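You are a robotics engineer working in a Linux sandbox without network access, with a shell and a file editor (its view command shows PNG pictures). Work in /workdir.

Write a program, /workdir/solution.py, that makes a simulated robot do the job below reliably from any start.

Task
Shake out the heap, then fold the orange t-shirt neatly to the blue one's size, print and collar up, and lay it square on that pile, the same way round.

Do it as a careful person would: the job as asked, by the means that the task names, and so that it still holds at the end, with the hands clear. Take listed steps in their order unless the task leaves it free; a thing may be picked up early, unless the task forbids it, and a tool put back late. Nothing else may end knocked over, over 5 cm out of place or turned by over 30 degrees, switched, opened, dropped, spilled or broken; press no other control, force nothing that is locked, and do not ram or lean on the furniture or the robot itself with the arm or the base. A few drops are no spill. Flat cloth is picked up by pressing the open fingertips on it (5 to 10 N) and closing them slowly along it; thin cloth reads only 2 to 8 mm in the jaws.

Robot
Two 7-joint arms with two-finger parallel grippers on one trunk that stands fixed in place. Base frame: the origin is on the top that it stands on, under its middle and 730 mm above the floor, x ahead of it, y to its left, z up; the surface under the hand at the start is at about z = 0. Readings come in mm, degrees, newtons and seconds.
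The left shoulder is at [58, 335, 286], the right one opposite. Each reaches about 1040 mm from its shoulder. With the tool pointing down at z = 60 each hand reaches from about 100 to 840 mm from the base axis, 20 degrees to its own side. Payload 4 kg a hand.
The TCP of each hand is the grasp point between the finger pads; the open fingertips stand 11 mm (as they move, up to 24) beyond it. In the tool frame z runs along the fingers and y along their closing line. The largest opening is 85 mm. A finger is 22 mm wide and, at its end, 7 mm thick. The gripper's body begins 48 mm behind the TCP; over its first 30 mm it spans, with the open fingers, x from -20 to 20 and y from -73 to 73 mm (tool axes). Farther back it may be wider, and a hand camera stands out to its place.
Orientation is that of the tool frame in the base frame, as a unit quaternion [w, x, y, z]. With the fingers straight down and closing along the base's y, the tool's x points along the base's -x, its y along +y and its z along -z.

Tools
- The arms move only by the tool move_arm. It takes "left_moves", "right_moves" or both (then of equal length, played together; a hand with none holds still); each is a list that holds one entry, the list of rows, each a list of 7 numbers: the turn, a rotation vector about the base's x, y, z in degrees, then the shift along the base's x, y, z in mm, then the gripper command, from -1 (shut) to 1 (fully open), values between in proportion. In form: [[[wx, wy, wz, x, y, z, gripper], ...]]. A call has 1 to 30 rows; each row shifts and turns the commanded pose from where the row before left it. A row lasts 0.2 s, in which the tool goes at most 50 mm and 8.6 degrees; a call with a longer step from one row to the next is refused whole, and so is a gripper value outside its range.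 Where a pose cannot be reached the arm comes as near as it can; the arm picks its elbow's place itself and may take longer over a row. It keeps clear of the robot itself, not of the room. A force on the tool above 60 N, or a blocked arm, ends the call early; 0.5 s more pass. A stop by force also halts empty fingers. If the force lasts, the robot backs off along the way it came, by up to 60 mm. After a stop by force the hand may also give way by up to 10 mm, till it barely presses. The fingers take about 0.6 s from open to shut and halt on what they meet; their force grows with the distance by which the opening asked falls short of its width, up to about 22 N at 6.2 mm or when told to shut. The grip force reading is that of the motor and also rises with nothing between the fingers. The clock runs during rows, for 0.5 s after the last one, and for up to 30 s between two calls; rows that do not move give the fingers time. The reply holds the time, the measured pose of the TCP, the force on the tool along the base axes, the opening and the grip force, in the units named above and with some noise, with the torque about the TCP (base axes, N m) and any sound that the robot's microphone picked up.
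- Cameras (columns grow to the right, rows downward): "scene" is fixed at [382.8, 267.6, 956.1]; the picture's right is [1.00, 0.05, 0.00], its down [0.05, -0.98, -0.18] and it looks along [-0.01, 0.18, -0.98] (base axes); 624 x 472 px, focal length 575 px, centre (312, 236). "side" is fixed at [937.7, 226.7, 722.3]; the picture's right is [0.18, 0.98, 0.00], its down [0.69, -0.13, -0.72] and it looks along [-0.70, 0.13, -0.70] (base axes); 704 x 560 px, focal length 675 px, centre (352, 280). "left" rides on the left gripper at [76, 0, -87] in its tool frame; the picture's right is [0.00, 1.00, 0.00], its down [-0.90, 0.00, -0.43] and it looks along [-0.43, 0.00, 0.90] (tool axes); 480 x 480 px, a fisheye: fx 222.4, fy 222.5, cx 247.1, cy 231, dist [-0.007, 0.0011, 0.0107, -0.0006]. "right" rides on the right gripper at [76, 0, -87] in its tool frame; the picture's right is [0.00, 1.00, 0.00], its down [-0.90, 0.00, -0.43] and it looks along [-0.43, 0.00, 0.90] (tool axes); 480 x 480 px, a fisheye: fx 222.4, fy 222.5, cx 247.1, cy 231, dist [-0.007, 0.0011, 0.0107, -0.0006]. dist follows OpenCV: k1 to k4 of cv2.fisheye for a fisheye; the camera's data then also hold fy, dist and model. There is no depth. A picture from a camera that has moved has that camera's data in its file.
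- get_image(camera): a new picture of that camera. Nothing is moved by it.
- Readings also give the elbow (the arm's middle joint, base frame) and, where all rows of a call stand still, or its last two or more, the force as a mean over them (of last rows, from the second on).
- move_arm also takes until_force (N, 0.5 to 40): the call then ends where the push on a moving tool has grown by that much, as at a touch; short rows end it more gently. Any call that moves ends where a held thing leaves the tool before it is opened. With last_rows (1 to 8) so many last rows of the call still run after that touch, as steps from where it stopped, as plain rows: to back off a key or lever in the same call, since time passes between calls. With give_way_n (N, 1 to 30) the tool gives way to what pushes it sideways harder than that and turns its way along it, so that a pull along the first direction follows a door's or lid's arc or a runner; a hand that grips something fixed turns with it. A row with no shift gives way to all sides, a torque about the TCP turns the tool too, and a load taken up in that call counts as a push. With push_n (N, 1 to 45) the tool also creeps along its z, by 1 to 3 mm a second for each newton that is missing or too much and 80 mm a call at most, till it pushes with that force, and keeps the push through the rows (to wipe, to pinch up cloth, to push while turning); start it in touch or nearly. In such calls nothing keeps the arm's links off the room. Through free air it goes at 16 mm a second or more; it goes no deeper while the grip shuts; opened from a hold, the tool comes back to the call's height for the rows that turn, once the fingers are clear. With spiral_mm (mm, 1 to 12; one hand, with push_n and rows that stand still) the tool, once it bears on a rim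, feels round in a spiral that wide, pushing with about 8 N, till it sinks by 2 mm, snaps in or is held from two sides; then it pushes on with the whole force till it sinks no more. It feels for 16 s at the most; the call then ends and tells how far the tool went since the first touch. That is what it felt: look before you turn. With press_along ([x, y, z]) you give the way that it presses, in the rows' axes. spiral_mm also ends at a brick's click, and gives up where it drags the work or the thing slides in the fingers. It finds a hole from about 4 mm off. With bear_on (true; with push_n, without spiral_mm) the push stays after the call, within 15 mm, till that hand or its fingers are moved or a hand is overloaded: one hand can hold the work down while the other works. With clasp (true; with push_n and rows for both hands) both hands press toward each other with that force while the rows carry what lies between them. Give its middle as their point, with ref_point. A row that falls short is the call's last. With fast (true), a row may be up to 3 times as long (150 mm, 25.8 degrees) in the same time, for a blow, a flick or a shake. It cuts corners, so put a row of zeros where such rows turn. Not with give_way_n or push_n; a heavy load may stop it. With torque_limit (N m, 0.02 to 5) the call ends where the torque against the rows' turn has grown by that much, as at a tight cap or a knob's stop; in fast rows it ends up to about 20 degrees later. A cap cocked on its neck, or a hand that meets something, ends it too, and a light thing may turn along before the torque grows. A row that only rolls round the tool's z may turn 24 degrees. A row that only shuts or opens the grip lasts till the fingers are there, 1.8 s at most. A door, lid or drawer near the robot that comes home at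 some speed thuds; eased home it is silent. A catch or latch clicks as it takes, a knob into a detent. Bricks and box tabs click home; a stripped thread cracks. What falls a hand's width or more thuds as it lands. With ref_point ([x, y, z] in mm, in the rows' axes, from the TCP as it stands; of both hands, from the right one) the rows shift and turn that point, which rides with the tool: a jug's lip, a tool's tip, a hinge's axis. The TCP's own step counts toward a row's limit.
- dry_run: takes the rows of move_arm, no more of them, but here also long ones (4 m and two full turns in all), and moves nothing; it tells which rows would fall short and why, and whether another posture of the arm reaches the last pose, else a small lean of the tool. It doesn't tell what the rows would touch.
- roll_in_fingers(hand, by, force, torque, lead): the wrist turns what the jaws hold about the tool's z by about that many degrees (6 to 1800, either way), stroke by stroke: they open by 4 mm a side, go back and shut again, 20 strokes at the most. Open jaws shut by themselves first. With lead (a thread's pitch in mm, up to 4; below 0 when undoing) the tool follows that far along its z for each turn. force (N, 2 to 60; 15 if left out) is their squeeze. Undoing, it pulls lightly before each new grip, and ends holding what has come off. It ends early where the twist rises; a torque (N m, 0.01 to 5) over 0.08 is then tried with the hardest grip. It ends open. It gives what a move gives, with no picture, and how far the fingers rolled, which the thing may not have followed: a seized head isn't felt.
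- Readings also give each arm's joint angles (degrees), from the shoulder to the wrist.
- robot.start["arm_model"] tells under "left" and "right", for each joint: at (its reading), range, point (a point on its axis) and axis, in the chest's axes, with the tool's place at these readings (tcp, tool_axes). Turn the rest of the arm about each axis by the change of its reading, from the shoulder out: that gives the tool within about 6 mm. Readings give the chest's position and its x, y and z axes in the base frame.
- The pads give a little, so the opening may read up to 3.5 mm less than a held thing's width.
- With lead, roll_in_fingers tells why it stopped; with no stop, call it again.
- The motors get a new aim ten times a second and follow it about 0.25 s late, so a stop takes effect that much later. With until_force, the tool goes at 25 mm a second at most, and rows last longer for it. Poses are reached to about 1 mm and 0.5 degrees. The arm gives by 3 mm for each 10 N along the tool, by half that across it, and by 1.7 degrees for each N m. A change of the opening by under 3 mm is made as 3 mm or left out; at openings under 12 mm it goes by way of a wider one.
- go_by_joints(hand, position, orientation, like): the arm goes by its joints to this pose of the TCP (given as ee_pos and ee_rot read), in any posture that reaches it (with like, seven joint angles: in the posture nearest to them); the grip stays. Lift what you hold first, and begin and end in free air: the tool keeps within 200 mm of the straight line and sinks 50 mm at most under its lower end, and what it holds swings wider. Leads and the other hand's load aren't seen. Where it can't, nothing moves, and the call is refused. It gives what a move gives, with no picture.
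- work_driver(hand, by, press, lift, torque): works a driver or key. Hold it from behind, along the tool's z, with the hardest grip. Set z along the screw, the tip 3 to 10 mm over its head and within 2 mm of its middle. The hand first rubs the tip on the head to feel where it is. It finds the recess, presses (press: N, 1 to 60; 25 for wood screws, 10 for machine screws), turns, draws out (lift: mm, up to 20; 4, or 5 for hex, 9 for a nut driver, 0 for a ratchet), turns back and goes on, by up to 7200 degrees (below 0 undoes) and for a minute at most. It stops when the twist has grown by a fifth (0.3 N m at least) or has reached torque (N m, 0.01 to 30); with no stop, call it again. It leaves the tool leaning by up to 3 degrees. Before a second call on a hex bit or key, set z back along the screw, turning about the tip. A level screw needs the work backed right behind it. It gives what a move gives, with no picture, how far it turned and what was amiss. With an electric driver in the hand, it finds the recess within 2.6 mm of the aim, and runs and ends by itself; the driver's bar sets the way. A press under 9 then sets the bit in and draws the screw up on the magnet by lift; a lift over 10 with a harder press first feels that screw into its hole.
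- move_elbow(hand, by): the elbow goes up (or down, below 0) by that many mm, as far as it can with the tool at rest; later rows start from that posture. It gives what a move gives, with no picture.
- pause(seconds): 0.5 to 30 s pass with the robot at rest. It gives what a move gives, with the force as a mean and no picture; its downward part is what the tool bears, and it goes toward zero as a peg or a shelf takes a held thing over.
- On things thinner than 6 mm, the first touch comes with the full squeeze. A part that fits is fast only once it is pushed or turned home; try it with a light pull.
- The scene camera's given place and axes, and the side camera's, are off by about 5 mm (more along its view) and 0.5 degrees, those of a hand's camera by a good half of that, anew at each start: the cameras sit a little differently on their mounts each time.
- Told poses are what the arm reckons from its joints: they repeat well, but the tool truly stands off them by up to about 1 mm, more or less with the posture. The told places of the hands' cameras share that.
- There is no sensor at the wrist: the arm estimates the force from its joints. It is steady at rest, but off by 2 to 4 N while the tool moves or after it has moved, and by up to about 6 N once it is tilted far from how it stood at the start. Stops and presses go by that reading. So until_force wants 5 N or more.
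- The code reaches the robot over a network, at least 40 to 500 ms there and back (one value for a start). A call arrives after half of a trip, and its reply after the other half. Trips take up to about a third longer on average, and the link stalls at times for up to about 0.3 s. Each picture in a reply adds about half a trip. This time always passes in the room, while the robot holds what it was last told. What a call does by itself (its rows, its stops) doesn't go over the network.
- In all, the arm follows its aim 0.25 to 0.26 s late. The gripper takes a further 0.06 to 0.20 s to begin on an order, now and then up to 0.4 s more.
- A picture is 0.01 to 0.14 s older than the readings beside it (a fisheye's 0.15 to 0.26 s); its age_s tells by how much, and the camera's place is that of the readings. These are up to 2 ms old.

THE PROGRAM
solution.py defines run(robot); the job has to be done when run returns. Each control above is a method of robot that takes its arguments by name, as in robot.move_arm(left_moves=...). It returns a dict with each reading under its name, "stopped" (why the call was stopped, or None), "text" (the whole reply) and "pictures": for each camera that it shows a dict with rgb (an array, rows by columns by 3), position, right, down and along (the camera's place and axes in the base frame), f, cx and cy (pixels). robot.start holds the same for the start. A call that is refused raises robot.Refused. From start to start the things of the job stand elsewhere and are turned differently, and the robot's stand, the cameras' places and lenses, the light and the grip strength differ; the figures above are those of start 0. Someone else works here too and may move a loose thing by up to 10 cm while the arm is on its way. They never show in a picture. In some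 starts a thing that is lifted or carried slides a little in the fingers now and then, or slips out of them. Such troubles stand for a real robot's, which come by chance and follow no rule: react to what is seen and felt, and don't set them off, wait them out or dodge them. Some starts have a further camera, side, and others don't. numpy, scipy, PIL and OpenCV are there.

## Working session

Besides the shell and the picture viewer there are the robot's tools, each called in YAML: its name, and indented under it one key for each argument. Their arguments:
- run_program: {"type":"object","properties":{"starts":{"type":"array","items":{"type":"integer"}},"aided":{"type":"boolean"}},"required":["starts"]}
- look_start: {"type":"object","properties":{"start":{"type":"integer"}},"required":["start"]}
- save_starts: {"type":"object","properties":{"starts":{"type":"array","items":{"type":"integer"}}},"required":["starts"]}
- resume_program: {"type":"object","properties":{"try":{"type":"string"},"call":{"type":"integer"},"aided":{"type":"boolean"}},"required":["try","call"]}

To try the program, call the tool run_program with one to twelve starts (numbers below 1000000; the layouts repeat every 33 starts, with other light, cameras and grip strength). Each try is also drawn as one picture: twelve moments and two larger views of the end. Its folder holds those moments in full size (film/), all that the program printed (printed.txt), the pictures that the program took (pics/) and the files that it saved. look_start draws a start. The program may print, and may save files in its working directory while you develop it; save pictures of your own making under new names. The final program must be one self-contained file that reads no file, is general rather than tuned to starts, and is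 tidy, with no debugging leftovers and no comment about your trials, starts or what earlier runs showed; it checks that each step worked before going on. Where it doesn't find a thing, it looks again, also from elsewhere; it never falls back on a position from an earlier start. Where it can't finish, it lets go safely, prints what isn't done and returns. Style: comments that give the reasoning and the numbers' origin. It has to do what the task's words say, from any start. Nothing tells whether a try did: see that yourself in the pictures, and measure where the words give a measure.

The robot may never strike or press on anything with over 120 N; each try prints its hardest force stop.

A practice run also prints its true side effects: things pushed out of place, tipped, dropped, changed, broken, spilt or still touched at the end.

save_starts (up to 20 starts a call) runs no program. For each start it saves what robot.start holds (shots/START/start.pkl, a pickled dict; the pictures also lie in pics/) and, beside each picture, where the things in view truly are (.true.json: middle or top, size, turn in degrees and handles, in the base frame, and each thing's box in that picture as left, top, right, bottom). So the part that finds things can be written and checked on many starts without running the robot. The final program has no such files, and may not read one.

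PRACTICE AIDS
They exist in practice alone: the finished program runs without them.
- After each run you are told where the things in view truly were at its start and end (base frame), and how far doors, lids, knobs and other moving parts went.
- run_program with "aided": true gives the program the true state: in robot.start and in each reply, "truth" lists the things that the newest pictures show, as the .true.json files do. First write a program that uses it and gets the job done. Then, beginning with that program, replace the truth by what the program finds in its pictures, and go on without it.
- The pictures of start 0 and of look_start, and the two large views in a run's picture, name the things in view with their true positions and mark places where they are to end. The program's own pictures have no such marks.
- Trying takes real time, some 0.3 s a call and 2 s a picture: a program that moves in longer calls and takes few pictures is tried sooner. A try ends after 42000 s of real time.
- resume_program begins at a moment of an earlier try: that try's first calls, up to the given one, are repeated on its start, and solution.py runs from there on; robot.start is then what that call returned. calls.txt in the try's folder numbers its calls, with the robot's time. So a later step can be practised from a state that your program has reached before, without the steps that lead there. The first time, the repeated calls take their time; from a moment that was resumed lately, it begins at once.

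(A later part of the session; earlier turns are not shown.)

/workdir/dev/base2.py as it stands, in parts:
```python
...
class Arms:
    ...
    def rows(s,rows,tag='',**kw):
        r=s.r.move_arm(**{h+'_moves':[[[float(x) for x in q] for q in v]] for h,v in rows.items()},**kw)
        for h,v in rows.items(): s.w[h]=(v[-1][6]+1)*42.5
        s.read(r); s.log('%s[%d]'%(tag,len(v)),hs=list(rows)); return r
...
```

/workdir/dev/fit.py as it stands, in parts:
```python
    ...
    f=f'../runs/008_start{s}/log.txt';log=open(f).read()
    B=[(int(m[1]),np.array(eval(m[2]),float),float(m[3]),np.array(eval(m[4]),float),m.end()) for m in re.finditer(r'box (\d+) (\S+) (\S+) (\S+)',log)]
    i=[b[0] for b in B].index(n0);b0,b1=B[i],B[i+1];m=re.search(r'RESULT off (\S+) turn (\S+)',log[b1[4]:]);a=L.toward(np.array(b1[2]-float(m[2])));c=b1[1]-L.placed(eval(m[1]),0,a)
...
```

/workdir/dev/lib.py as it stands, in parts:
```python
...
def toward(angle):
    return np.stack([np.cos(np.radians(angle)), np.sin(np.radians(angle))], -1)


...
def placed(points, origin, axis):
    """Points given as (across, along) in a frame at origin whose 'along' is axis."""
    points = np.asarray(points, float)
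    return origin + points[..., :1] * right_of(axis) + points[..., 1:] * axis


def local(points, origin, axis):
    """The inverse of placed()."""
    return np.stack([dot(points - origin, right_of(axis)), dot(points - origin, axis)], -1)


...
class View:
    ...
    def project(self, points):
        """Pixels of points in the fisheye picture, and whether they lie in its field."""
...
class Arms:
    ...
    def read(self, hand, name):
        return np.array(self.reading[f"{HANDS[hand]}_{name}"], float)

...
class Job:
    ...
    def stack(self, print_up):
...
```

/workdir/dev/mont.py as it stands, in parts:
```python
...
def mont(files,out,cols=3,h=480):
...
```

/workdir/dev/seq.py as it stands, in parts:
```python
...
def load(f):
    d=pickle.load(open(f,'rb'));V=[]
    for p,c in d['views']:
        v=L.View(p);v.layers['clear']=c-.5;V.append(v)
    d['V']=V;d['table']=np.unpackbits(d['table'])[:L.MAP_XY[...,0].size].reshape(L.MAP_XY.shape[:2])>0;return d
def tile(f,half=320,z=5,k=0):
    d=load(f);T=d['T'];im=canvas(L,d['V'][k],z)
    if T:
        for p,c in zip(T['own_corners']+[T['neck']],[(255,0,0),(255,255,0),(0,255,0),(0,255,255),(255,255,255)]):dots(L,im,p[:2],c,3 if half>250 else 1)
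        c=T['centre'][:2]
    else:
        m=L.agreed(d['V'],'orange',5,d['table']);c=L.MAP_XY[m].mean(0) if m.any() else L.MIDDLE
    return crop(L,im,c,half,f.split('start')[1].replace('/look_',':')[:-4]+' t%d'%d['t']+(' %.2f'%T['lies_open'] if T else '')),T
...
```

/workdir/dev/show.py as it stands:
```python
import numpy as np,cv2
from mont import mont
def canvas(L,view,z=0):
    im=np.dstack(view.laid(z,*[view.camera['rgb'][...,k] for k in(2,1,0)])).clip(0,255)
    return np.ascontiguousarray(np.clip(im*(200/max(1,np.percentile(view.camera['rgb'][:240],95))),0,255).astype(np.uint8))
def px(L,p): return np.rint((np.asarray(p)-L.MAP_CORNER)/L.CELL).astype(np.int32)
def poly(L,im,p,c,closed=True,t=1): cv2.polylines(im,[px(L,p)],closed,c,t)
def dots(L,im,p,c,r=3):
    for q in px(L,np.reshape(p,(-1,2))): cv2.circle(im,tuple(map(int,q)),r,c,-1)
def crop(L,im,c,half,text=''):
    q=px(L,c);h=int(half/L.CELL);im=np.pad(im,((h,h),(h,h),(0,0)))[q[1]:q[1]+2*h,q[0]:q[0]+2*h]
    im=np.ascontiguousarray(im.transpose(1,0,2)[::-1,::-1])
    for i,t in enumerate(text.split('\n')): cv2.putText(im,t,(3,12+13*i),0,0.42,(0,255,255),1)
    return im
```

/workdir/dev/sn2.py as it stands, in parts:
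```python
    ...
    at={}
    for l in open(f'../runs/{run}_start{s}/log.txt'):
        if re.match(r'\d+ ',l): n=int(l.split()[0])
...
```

View /workdir/dev/m.png

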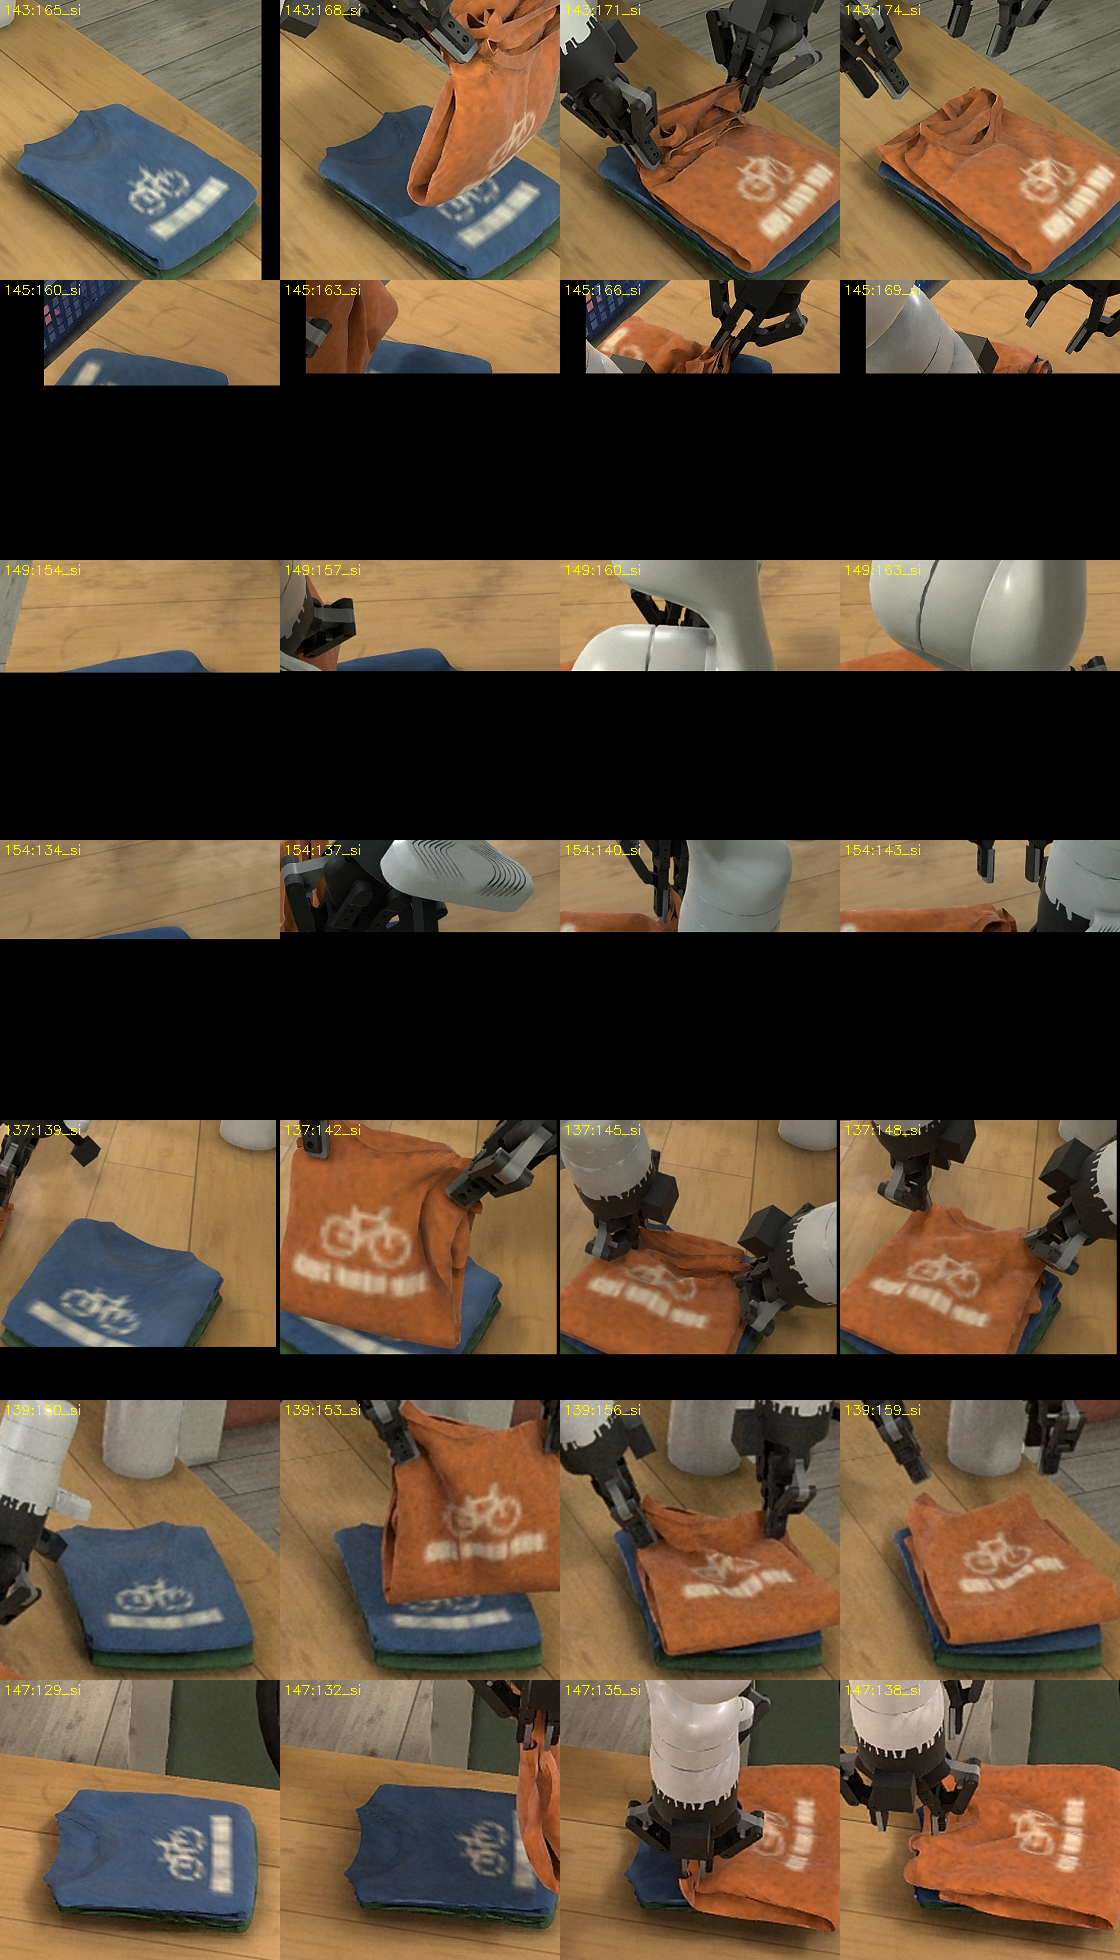

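```bash
cd /workdir/dev; cat > st.py <<'EOF'
# st.py h run:start ... : flat shirt, side folds, strip and packet, in the strip's frame
import sys,glob,re,cv2
from seq import *
h=int(sys.argv[1]);rows=[]
for a in sys.argv[2:]:
    run,s=a.split(':');log=open(f'../runs/{run}_start{s}/log.txt').read();i=log.index('plan fold [')
    b=re.findall(r'box (\d+) (\S+) (\S+)',log[:i])[-1];p=re.findall(r'box (\d+) ',log[i:])[0];c=re.findall(r'cloth (\d+) .* (\[\S+) (\S+) hems',log[:i])[-1];b0=re.findall(r'box (\d+) (\S+) (\S+)',log[:i])[0]
    row=[]
    for n,o,ang,w in((c[0],np.array(eval(c[1]))+216*L.toward(float(c[2])),c[2],260),(b0[0],eval(b0[1]),b0[2],125),(b[0],eval(b[1]),b[2],125),(p,eval(b[1]),b[2],125)):
        d=load(f'../runs/{run}_start{s}/look_{int(n):03d}.pkl');v=d['V'][0];ax=L.toward(float(ang));o=np.array(o,float)
        g=L.placed(np.stack(np.meshgrid(np.arange(-w,w),np.arange(250,-290,-1)),-1),o,ax)
        im=cv2.remap(np.asarray(v.camera['rgb'],np.uint8)[...,::-1],v.project(np.dstack([g,g[...,0]*0+8]))[0].astype(np.float32),None,cv2.INTER_CUBIC)
        im=np.clip(im*(200/np.percentile(im,97)),0,255).astype(np.uint8)
        for x in(-94,94):im[::6,w+x]=255
        if d['T']:
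            for q,col in zip(d['T']['own_corners']+[d['T']['neck']],[(255,0,0),(255,255,0),(0,255,0),(0,255,255),(255,255,255)]):
                u=L.local(np.array(q[:2]),o,ax);cv2.circle(im,(int(w+u[0]),int(250-u[1])),4,col,-1)
        cv2.putText(im,f'{s}:{n}',(3,20),0,.7,(0,255,255),2);row.append(im)
    rows.append(np.hstack(row))
mont(rows,'m.png',2,h)
EOF
OMP_NUM_THREADS=1 python3 st.py 390 010:132 010:138 010:140 010:152 011:137 011:139 011:141 011:147 011:166 010:135
```

```text
(no output)
```

View /workdir/dev/m.png

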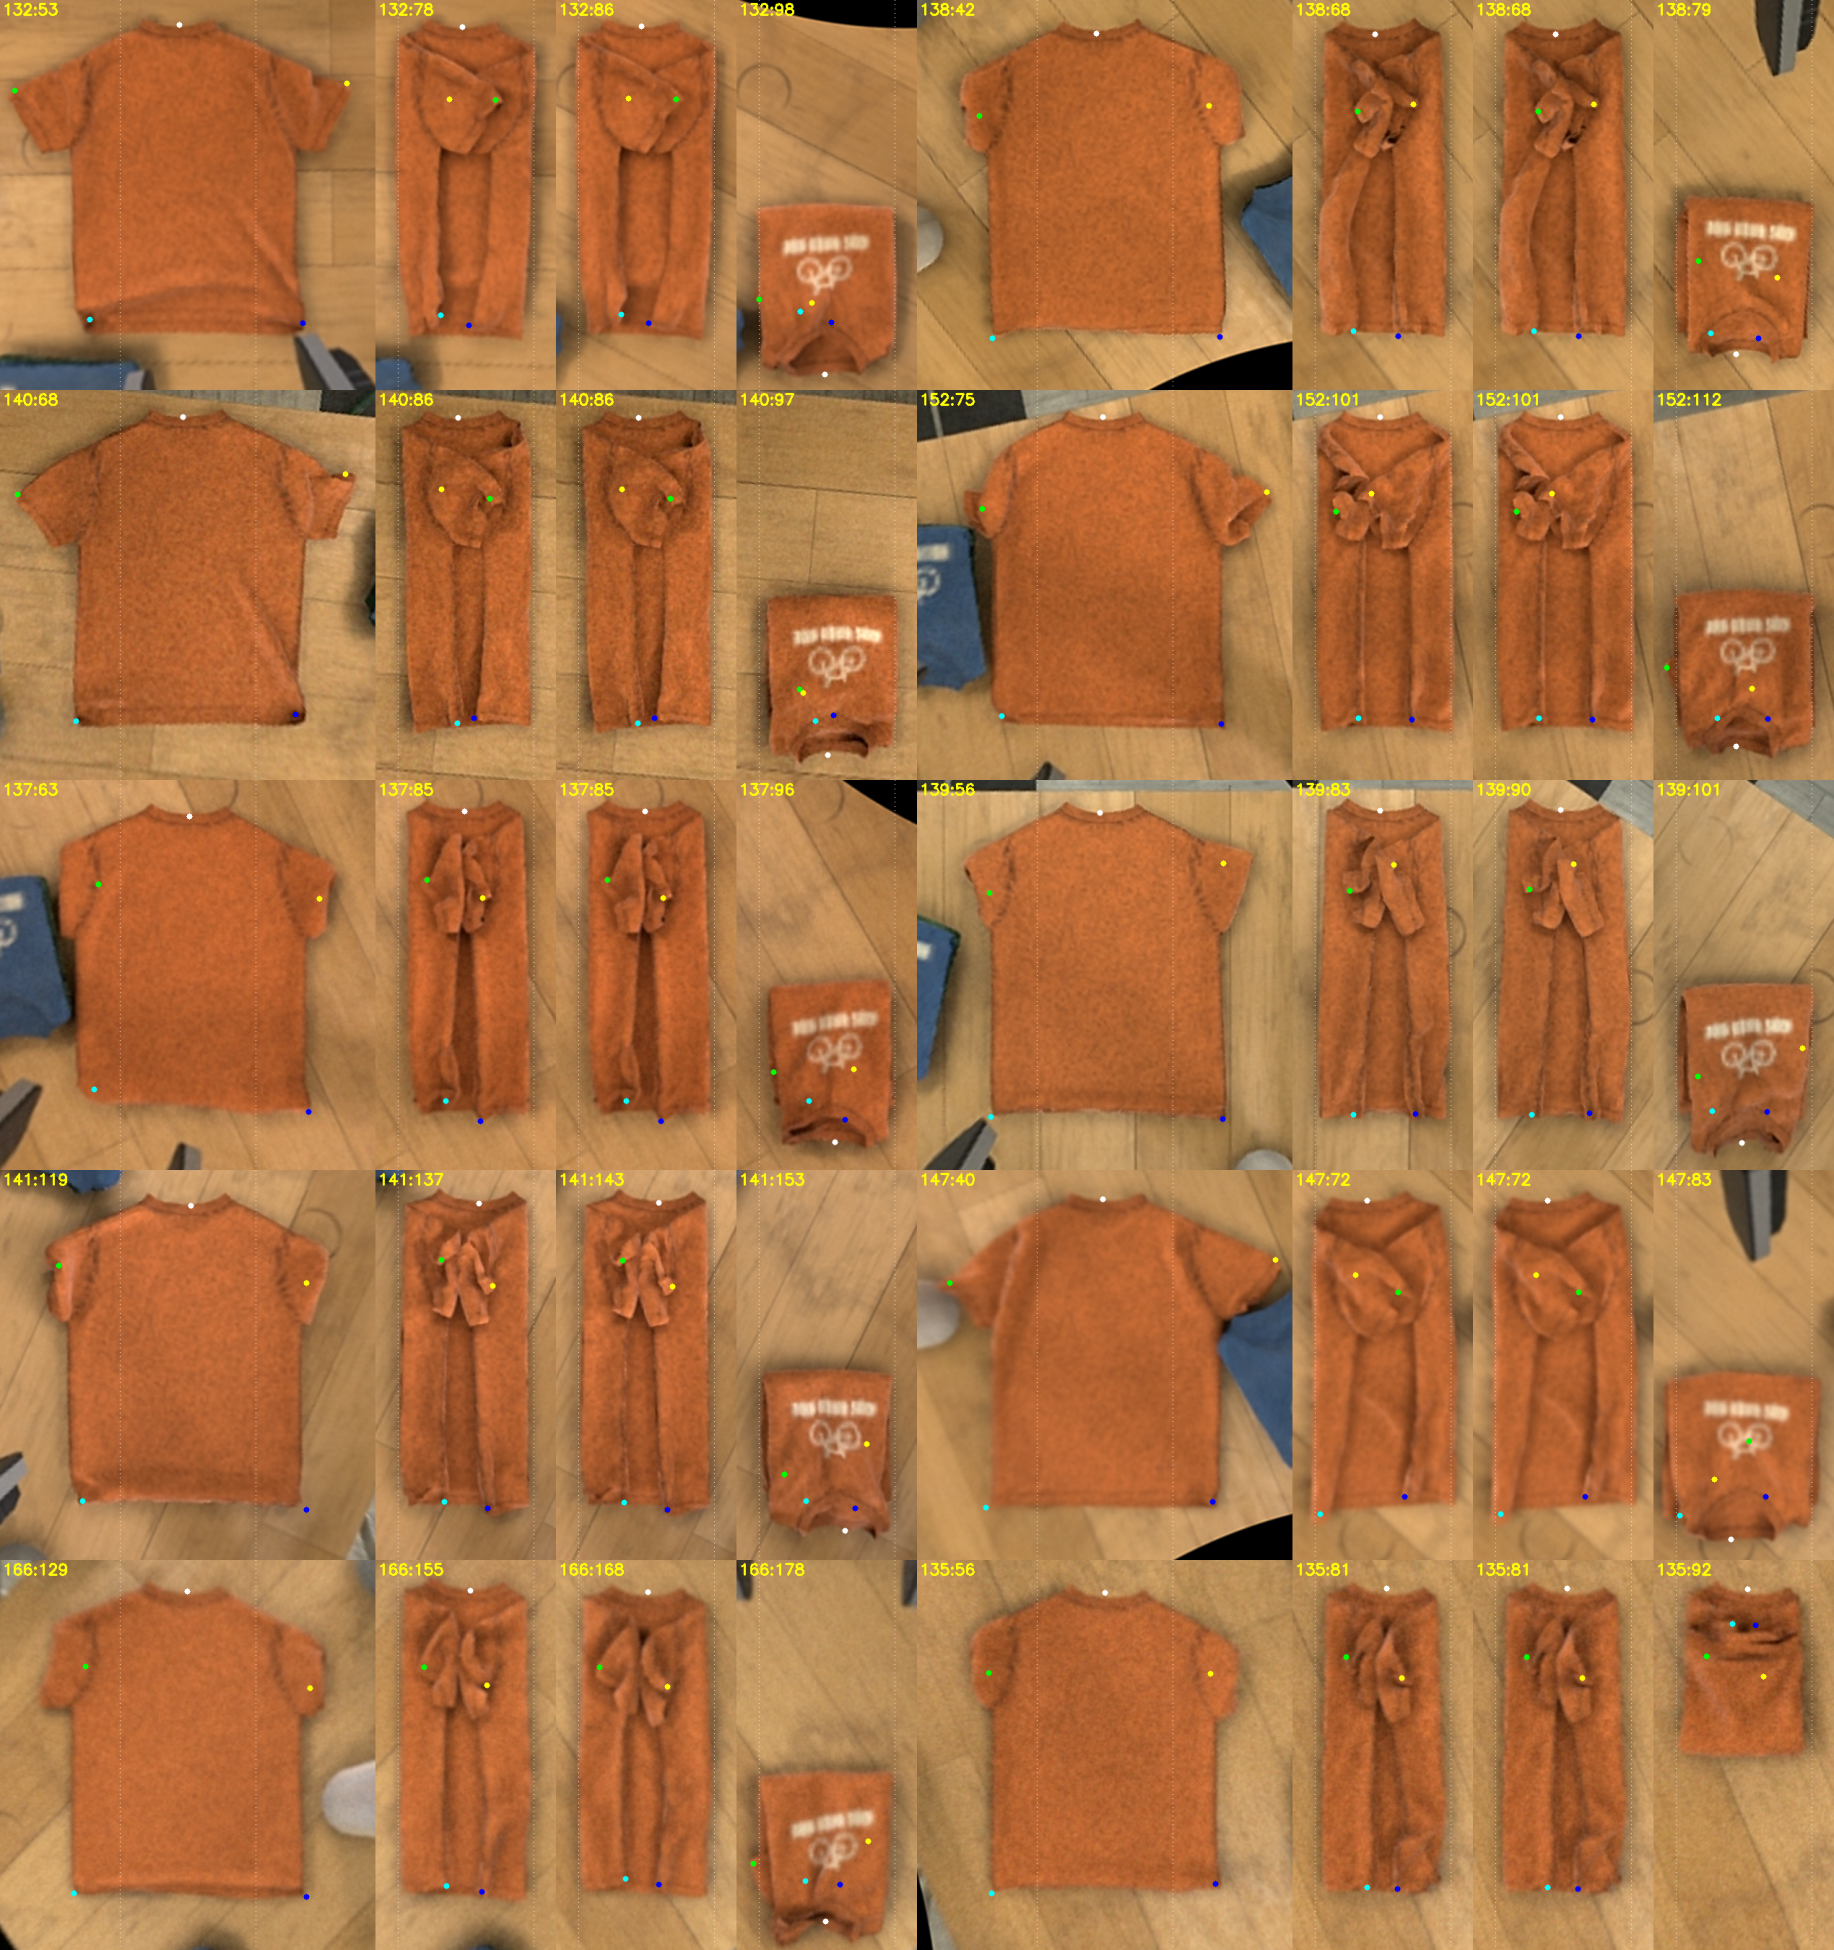

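```bash
cd /workdir; wc -l src/*.py; cat src/a_geometry.py src/b_vision.py
```

```text
  159 src/a_geometry.py
  210 src/b_vision.py
  371 src/c_arms.py
  200 src/d_scene.py
  206 src/e_tracks.py
  473 src/f_job.py
 1619 total
"""Shake out a t-shirt, fold it to the size of the folded ones and lay it on their pile.

The shirt is only ever gripped while it lies on the table, and each step is
chosen from what the two hand cameras see there:

  heap             lift it by a tip, shake it and trail it out: its far end is a corner
  two far corners  stretch it between the hands, shake it, lay it down: the hem lies open
  hem              take both its corners and lay the shirt flat, print down
  flat shirt       fold both sides in, then the hem up
  packet           take it by the fold and lay it on the pile, which turns the print up

Lengths are in mm, angles in degrees and forces in N, all in the base frame.
"""
import contextlib
import itertools

import cv2
import numpy as np
from scipy import ndimage
from scipy.spatial import cKDTree
from scipy.spatial.transform import Rotation
from scipy.stats import siegelslopes

HANDS = ("left", "right")


class Setback(Exception):
    """A step did not work; the hands let go and the job goes on from what is seen."""


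class NoRoom(Setback):
    """The arms have no safe way to make a step; nothing has moved."""


class Stuck(Exception):
    """The job cannot be finished."""


# ---------------------------------------------------------------- plane geometry

def length(v):
    return np.linalg.norm(v, axis=-1)


def unit(v):
    return v / (length(v)[..., None] + 1e-9)


def dot(a, b):
    return np.sum(a * b, axis=-1)


def bearing(v):
    return np.degrees(np.arctan2(v[..., 1], v[..., 0]))


def toward(angle):
    return np.stack([np.cos(np.radians(angle)), np.sin(np.radians(angle))], -1)


def right_of(v):
    return np.stack([v[..., 1], -v[..., 0]], -1)


def wrap(angle, period=360):
    return (angle + period / 2) % period - period / 2


def placed(points, origin, axis):
    """Points given as (across, along) in a frame at origin whose 'along' is axis."""
    points = np.asarray(points, float)
    return origin + points[..., :1] * right_of(axis) + points[..., 1:] * axis


def local(points, origin, axis):
    """The inverse of placed()."""
    return np.stack([dot(points - origin, right_of(axis)), dot(points - origin, axis)], -1)


def resampled(polygon, step):
    """Evenly spaced points along a closed polygon."""
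    ring = np.vstack([polygon, polygon[:1]]).astype(float)
    way = np.r_[0, np.cumsum(length(np.diff(ring, axis=0)))]
    at = np.arange(0, way[-1], step)
    return np.column_stack([np.interp(at, way, ring[:, k]) for k in (0, 1)])


def covering(polygon, step=50):
    """Points on and in a polygon."""
    polygon = np.asarray(polygon, np.float32)
    grid = itertools.product(*(np.arange(low, high, step, dtype=float) for low, high in zip(polygon.min(0), polygon.max(0))))
    return np.vstack([polygon, resampled(polygon, step), *(p for p in grid if cv2.pointPolygonTest(polygon, p, False) > 0)])


def excess(value, limit, scale):
    """A cost that is zero up to the limit and 1 at one scale beyond it."""
    return (np.maximum(value - limit, 0) / scale) ** 2


# ---------------------------------------------------------------- maps of the table

# Maps cover what the arms reach, in cells of about one hand camera pixel.
CELL = 2.0
MAP_CORNER = np.array([-200.0, -950.0])
MAP_XY = MAP_CORNER + CELL * np.stack(np.meshgrid(np.arange(620), np.arange(950)), -1)


def lookup(grid, points):
    cells = np.rint((points - MAP_CORNER) / CELL).astype(int)
    return grid[cells[..., 1].clip(0, grid.shape[0] - 1), cells[..., 0].clip(0, grid.shape[1] - 1)]


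def filled(polygon):
    mask = np.zeros(MAP_XY.shape[:2], np.uint8)
    cv2.fillPoly(mask, [np.rint((polygon - MAP_CORNER) / CELL).astype(np.int32)], 1)
    return mask > 0


def depth_inside(mask):
    """Distance from the mask's border, negative outside it."""
    inner, outer = (cv2.distanceTransform(m.astype(np.uint8), cv2.DIST_L2, 5) for m in (mask, ~mask))
    return CELL * np.clip(np.where(mask, inner - 0.5, 0.5 - outer), -1000, 1000)


def disc(diameter):
    cells = int(diameter / CELL) | 1
    return cv2.getStructuringElement(cv2.MORPH_ELLIPSE, (cells, cells))


def opened(mask, diameter):
    return cv2.morphologyEx(mask.astype(np.uint8), cv2.MORPH_OPEN, disc(diameter)) > 0


def closed(mask, diameter):
    return cv2.morphologyEx(mask.astype(np.uint8), cv2.MORPH_CLOSE, disc(diameter)) > 0


def area(mask):
    return mask.sum() * CELL ** 2


def main_patch(mask, within):
    """The connected patch that covers most of 'within', with its holes filled."""
    labels, _ = ndimage.label(mask)
    counts = np.bincount(labels[within & mask], minlength=1)
    if not counts.any():
        return np.zeros_like(mask)
    return ndimage.binary_fill_holes(labels == counts.argmax())


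def outline(mask):
    rings, _ = cv2.findContours(mask.astype(np.uint8), cv2.RETR_EXTERNAL, cv2.CHAIN_APPROX_NONE)
    return MAP_CORNER + CELL * max(rings, key=cv2.contourArea)[:, 0]


def hull(points):
    return cv2.convexHull(points.astype(np.float32))[:, 0].astype(float)


# ---------------------------------------------------------------- seeing

class View:
    """A hand camera's picture, sorted by colour and laid onto level planes."""

    def __init__(self, picture, obstacles=()):
        self.camera, self.pixels = picture, {}
        rgb = cv2.GaussianBlur(np.asarray(picture["rgb"], np.float32), (0, 0), 0.8) + 3
        # Colour ratios don't change with shade; taken against the wood's, nor with the light.
        red = np.log(rgb[..., 0] / rgb[..., 1])
        warm = np.log(rgb[..., 0] / rgb[..., 2])
        rows, columns = np.indices(red.shape)
        # The lens's circle, without the part that shows the hand's own fingers.
        clear = np.hypot(columns - picture["cx"], rows - picture["cy"]) < 1.06 * picture["f"]
        clear &= rows - picture["cy"] < np.where(np.abs(columns - picture["cx"]) < 125, 15, 60)
        clear = clear.astype(np.uint8)
        for *centre, radius in obstacles:
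            rim, ahead = self.project(centre + radius * unit(np.array(list(itertools.product((-1, 0, 1), repeat=3)))))
            if ahead.any():
                cv2.fillConvexPoly(clear, np.rint(hull(rim)).astype(np.int32), 0)
        woody = (clear > 0) & (red > 0.12) & (red < 0.46) & (warm - red > 0.24)
        wood_red, wood_warm = (np.median(red[woody]), np.median(warm[woody])) if woody.sum() > 2000 else (0.28, 0.75)
        red, warm = red - wood_red, warm - wood_warm
        # Against the wood the shirt is 0.35 redder, the floor 0.5 and the blue shirt 1.2 colder.
        # In blue light the ironing board's cover is over twice as bright, the floor about as bright.
        pale = np.log(rgb[..., 2] / np.median(rgb[woody if woody.any() else ~woody, 2])) - 0.5
        self.layers = {"clear": clear - 0.5, "pale": pale, "orange": red - 0.17, "blue": -0.68 - warm,
                       "wood": np.minimum(0.11 - np.abs(red - 0.02), 0.24 - np.abs(warm))}

    def project(self, points):
        """Pixels of points in the fisheye picture, and whether they lie in its field."""
        camera = self.camera
        ray = points - np.asarray(camera["position"])
        x, y, z = (ray @ np.asarray(camera[axis]) for axis in ("right", "down", "along"))
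        off_axis = np.hypot(x, y) + 1e-9
        angle = np.arctan2(off_axis, z)
        scale = angle * np.polyval([*camera["dist"][::-1], 1], np.minimum(angle, 1.3) ** 2) / off_axis
        return np.stack([camera["cx"] + camera["f"] * scale * x, camera["cy"] + camera["fy"] * scale * y], -1), angle < 1.3

    def laid(self, z, *images):
        if z not in self.pixels:
            self.pixels[z] = self.project(np.dstack([MAP_XY, np.full(MAP_XY.shape[:2], z)]))[0].astype(np.float32)
        return [cv2.remap(image.astype(np.float32), self.pixels[z], None, cv2.INTER_LINEAR, borderValue=-1)
                for image in images]

    def shows(self, colour, z):
        """Maps of where the plane at height z has that colour, and of where it is seen at all."""
        score, clear = self.laid(z, self.layers[colour], self.layers["clear"])
        return (score > 0) & (clear > 0), clear > 0


def agreed(views, colour, z, within):
    """The patch of that colour at height z on which the views agree.

    Their borders are averaged where they differ by no more than the cameras'
    mounting error (4 mm each). A larger difference is the parallax of something
    higher, and there the innermost border is the true one.
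    """
    depths = []
    for view in views:
        mask, seen = view.shows(colour, z)
        patch = closed(main_patch(closed(opened(mask, 6), 10), within), 26)
        patch = ndimage.binary_fill_holes(patch)
        depth = np.where(patch, depth_inside(patch | ~seen), depth_inside(patch))
        depths.append(np.ma.array(depth, mask=~(seen | patch)))
    depths = np.ma.stack(depths)
    return main_patch(np.minimum(depths.mean(0), depths.min(0) + 4).filled(-1) > 0, within)


def print_on(views, colour, z, patch):
    """The print is what lacks the cloth's colour well inside its outline."""
    inner = depth_inside(patch) > 14
    return max((inner & seen & ~mask for mask, seen in (view.shows(colour, z) for view in views)), key=area)


def seen_whole(views, z, patch):
    seen = np.any([view.shows("clear", z)[1] for view in views], 0)
    return (lookup(depth_inside(seen), outline(patch)) > 5).mean() > 0.95


class Box:
    """The rectangle of a folded shirt; its axis points from the fold to the collar."""

    def __init__(self, mask, collar_way):
        self.mask = mask
        rim = outline(mask)
        sides = toward(cv2.minAreaRect(rim.astype(np.float32))[2] + np.arange(0, 360, 90))
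        self.axis = sides[np.argmax(sides @ collar_way)]
        self.centre = MAP_XY[mask].mean(0)
        # The two long sides give the direction better than the rounded corners do.
        for _ in range(3):
            s, t = local(rim, self.centre, self.axis).T
            middle = np.abs(t) < 0.32 * np.ptp(t)
            (slope_a, left), (slope_b, right) = (siegelslopes(s[middle & side], t[middle & side]) for side in (s < 0, s > 0))
            fold = np.median(t[(t < 0) & (np.abs(s) < 0.4 * (right - left))])
            collar = np.percentile(t, 97)
            self.centre = placed([(left + right) / 2, (fold + collar) / 2], self.centre, self.axis)
            self.axis = unit(placed([(slope_a + slope_b) / 2, 1], 0, self.axis))
        self.size = np.array([right - left, collar - fold]) + CELL
        self.sticks_out = (np.abs(local(rim, self.centre, self.axis)) - self.size / 2).max()
        self.fullness = area(mask) / self.size.prod()

    def point(self, across, along):
        """A point in shares of the size, from -0.5 to 0.5."""
        return placed(self.size * (across, along), self.centre, self.axis)

    def section(self, along):
        """The middle and the width of the cloth at that share of the length."""
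        s, t = local(MAP_XY[self.mask], self.point(0, along), self.axis).T
        left, right = np.percentile(s[np.abs(t) < 12], (0.5, 99.5))
        return placed(((left + right) / 2, 0), self.point(0, along), self.axis), right - left + CELL

    def shape(self):
        return self.size * [(-.5, -.5), (.5, -.5), (.5, .5), (-.5, .5)]

    def corners(self):
        return placed(self.shape(), self.centre, self.axis)


# The pile is two folded shirts of 21 mm each.
PILE_TOP = 42.0


def find_folded(views, colour, z, mask):
    """A folded shirt that shows its print, which lies in the half away from the collar."""
    if area(mask) < 150 ** 2 or not seen_whole(views, z, mask):
        return None
    marks = print_on(views, colour, z, mask)
    if not 500 < area(marks) < 12000:  # the whole print covers about 6000 mm2
        return None
    box = Box(mask, unit(MAP_XY[mask].mean(0) - MAP_XY[marks].mean(0)))
    centred = abs(local(MAP_XY[marks].mean(0), box.centre, box.axis)[0]) < 22
    return box if centred and 0.85 < box.fullness < 1.1 else None


# Half the outline of the shirt lying flat, as (across, along) from the middle of its hem,
# measured in the hand cameras' pictures.
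HEM_CORNER, ARMPIT, CUFF_LOW, CUFF_TOP = (158, 0), (158, 250), (205, 250), (246, 330)
SHOULDER, COLLAR_END, NAPE = (155, 386), (50, 433), (0, 424)
HALF_SHIRT = np.array([HEM_CORNER, ARMPIT, CUFF_LOW, CUFF_TOP, SHOULDER, COLLAR_END], float)
SHIRT = np.vstack([HALF_SHIRT, [NAPE], HALF_SHIRT[::-1] * (-1, 1)])
SHIRT_RIM = resampled(SHIRT, 8)
ON_BODY = np.abs(SHIRT_RIM[:, 0]) <= ARMPIT[0]
SHIRT_LENGTH = COLLAR_END[1]


def matched(origin, axis, tree, weights=1.0, rounds=15):
    """Move the shirt's outline rigidly onto the nearest points of a seen outline."""
    for reach in np.geomspace(40, 8, rounds):
        distance, nearest = tree.query(placed(SHIRT_RIM, origin, axis))
        trust = weights / (1 + (distance / reach) ** 2)
        model_mean, seen_mean = (np.average(p, 0, trust) for p in (SHIRT_RIM, tree.data[nearest]))
        model, seen = SHIRT_RIM - model_mean, tree.data[nearest] - seen_mean
        axis = unit(trust @ (model[:, 1:] * seen - model[:, :1] * right_of(seen)))
        origin = seen_mean - placed(model_mean, 0, axis)
    return origin, axis


class Cloth:
    """What is seen of the orange shirt."""

    def __init__(self, views, mask, z):
        self.mask = mask
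        self.rim = resampled(outline(mask), 3)
        self.tree = cKDTree(self.rim)
        self.depth = depth_inside(mask)
        self.centre = MAP_XY[mask].mean(0)
        self.print_up = area(print_on(views, "orange", z, mask)) > 300
        middle = SHIRT_RIM.mean(0)
        fits = [matched(self.centre - placed(middle, 0, axis), axis, self.tree) for axis in toward(np.arange(0, 360, 30))]
        shapes = [filled(placed(SHIRT, *fit)) for fit in fits]
        overlaps = [(shape & mask).sum() / (shape | mask).sum() for shape in shapes]
        self.overlap = max(overlaps)
        self.origin, self.axis = matched(*fits[np.argmax(overlaps)], self.tree, ON_BODY)

    def flat(self):
        """The body lies open. A cuff may be turned over, as long as it stays outside the side fold."""
        missing = -lookup(self.depth, placed(SHIRT_RIM[ON_BODY], self.origin, self.axis))
        across = local(self.rim, self.origin, self.axis)[:, 0]
        return (self.overlap > 0.85 and missing.max() < 22 and missing.mean() < 8
                and min(across.max(), -across.min()) > ARMPIT[0] + 20)

    def tips(self):
        """Corners of the outline, their outward directions and the share of cloth round them."""
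        corners = cv2.approxPolyDP(hull(self.rim).astype(np.float32), 6, True)[:, 0].astype(float)
        cells = MAP_XY[self.mask]
        near = [cells[length(cells - corner) < 45] for corner in corners]
        outward = unit(corners - [part.mean(0) for part in near])
        bluntness = np.array([len(part) for part in near]) * CELL ** 2 / (np.pi * 45 ** 2)
        return corners, outward, bluntness

    def hems(self):
        """Straight edges of the hem's length between two square corners, as (corners, inward)."""
        if self.flat():
            return [(placed([HEM_CORNER, np.negative(HEM_CORNER)], self.origin, self.axis), self.axis)]
        corners, _, _ = self.tips()
        found = []
        for a, b in itertools.permutations(corners, 2):
            half, middle, inward = length(b - a) / 2, (a + b) / 2, -right_of(unit(b - a))
            if not (0.83 < half / HEM_CORNER[0] < 1.03 and lookup(self.depth, middle + 40 * inward) > 15
                    and ((self.rim - middle) @ inward).max() > ARMPIT[1]):
                continue
            edge = [(s, 0) for s in np.linspace(-half, half, 12)]
            sides = [(s, t) for s in (-half, half) for t in (15, 30, 45, 60, 75, 90)]
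            error = np.sqrt(np.mean(lookup(self.depth, placed(edge + sides, middle, inward)) ** 2))
            if error < 17:
                found.append((error, np.array([a, b]), inward))
        return [hem[1:] for hem in sorted(found, key=lambda hem: hem[0])]
```

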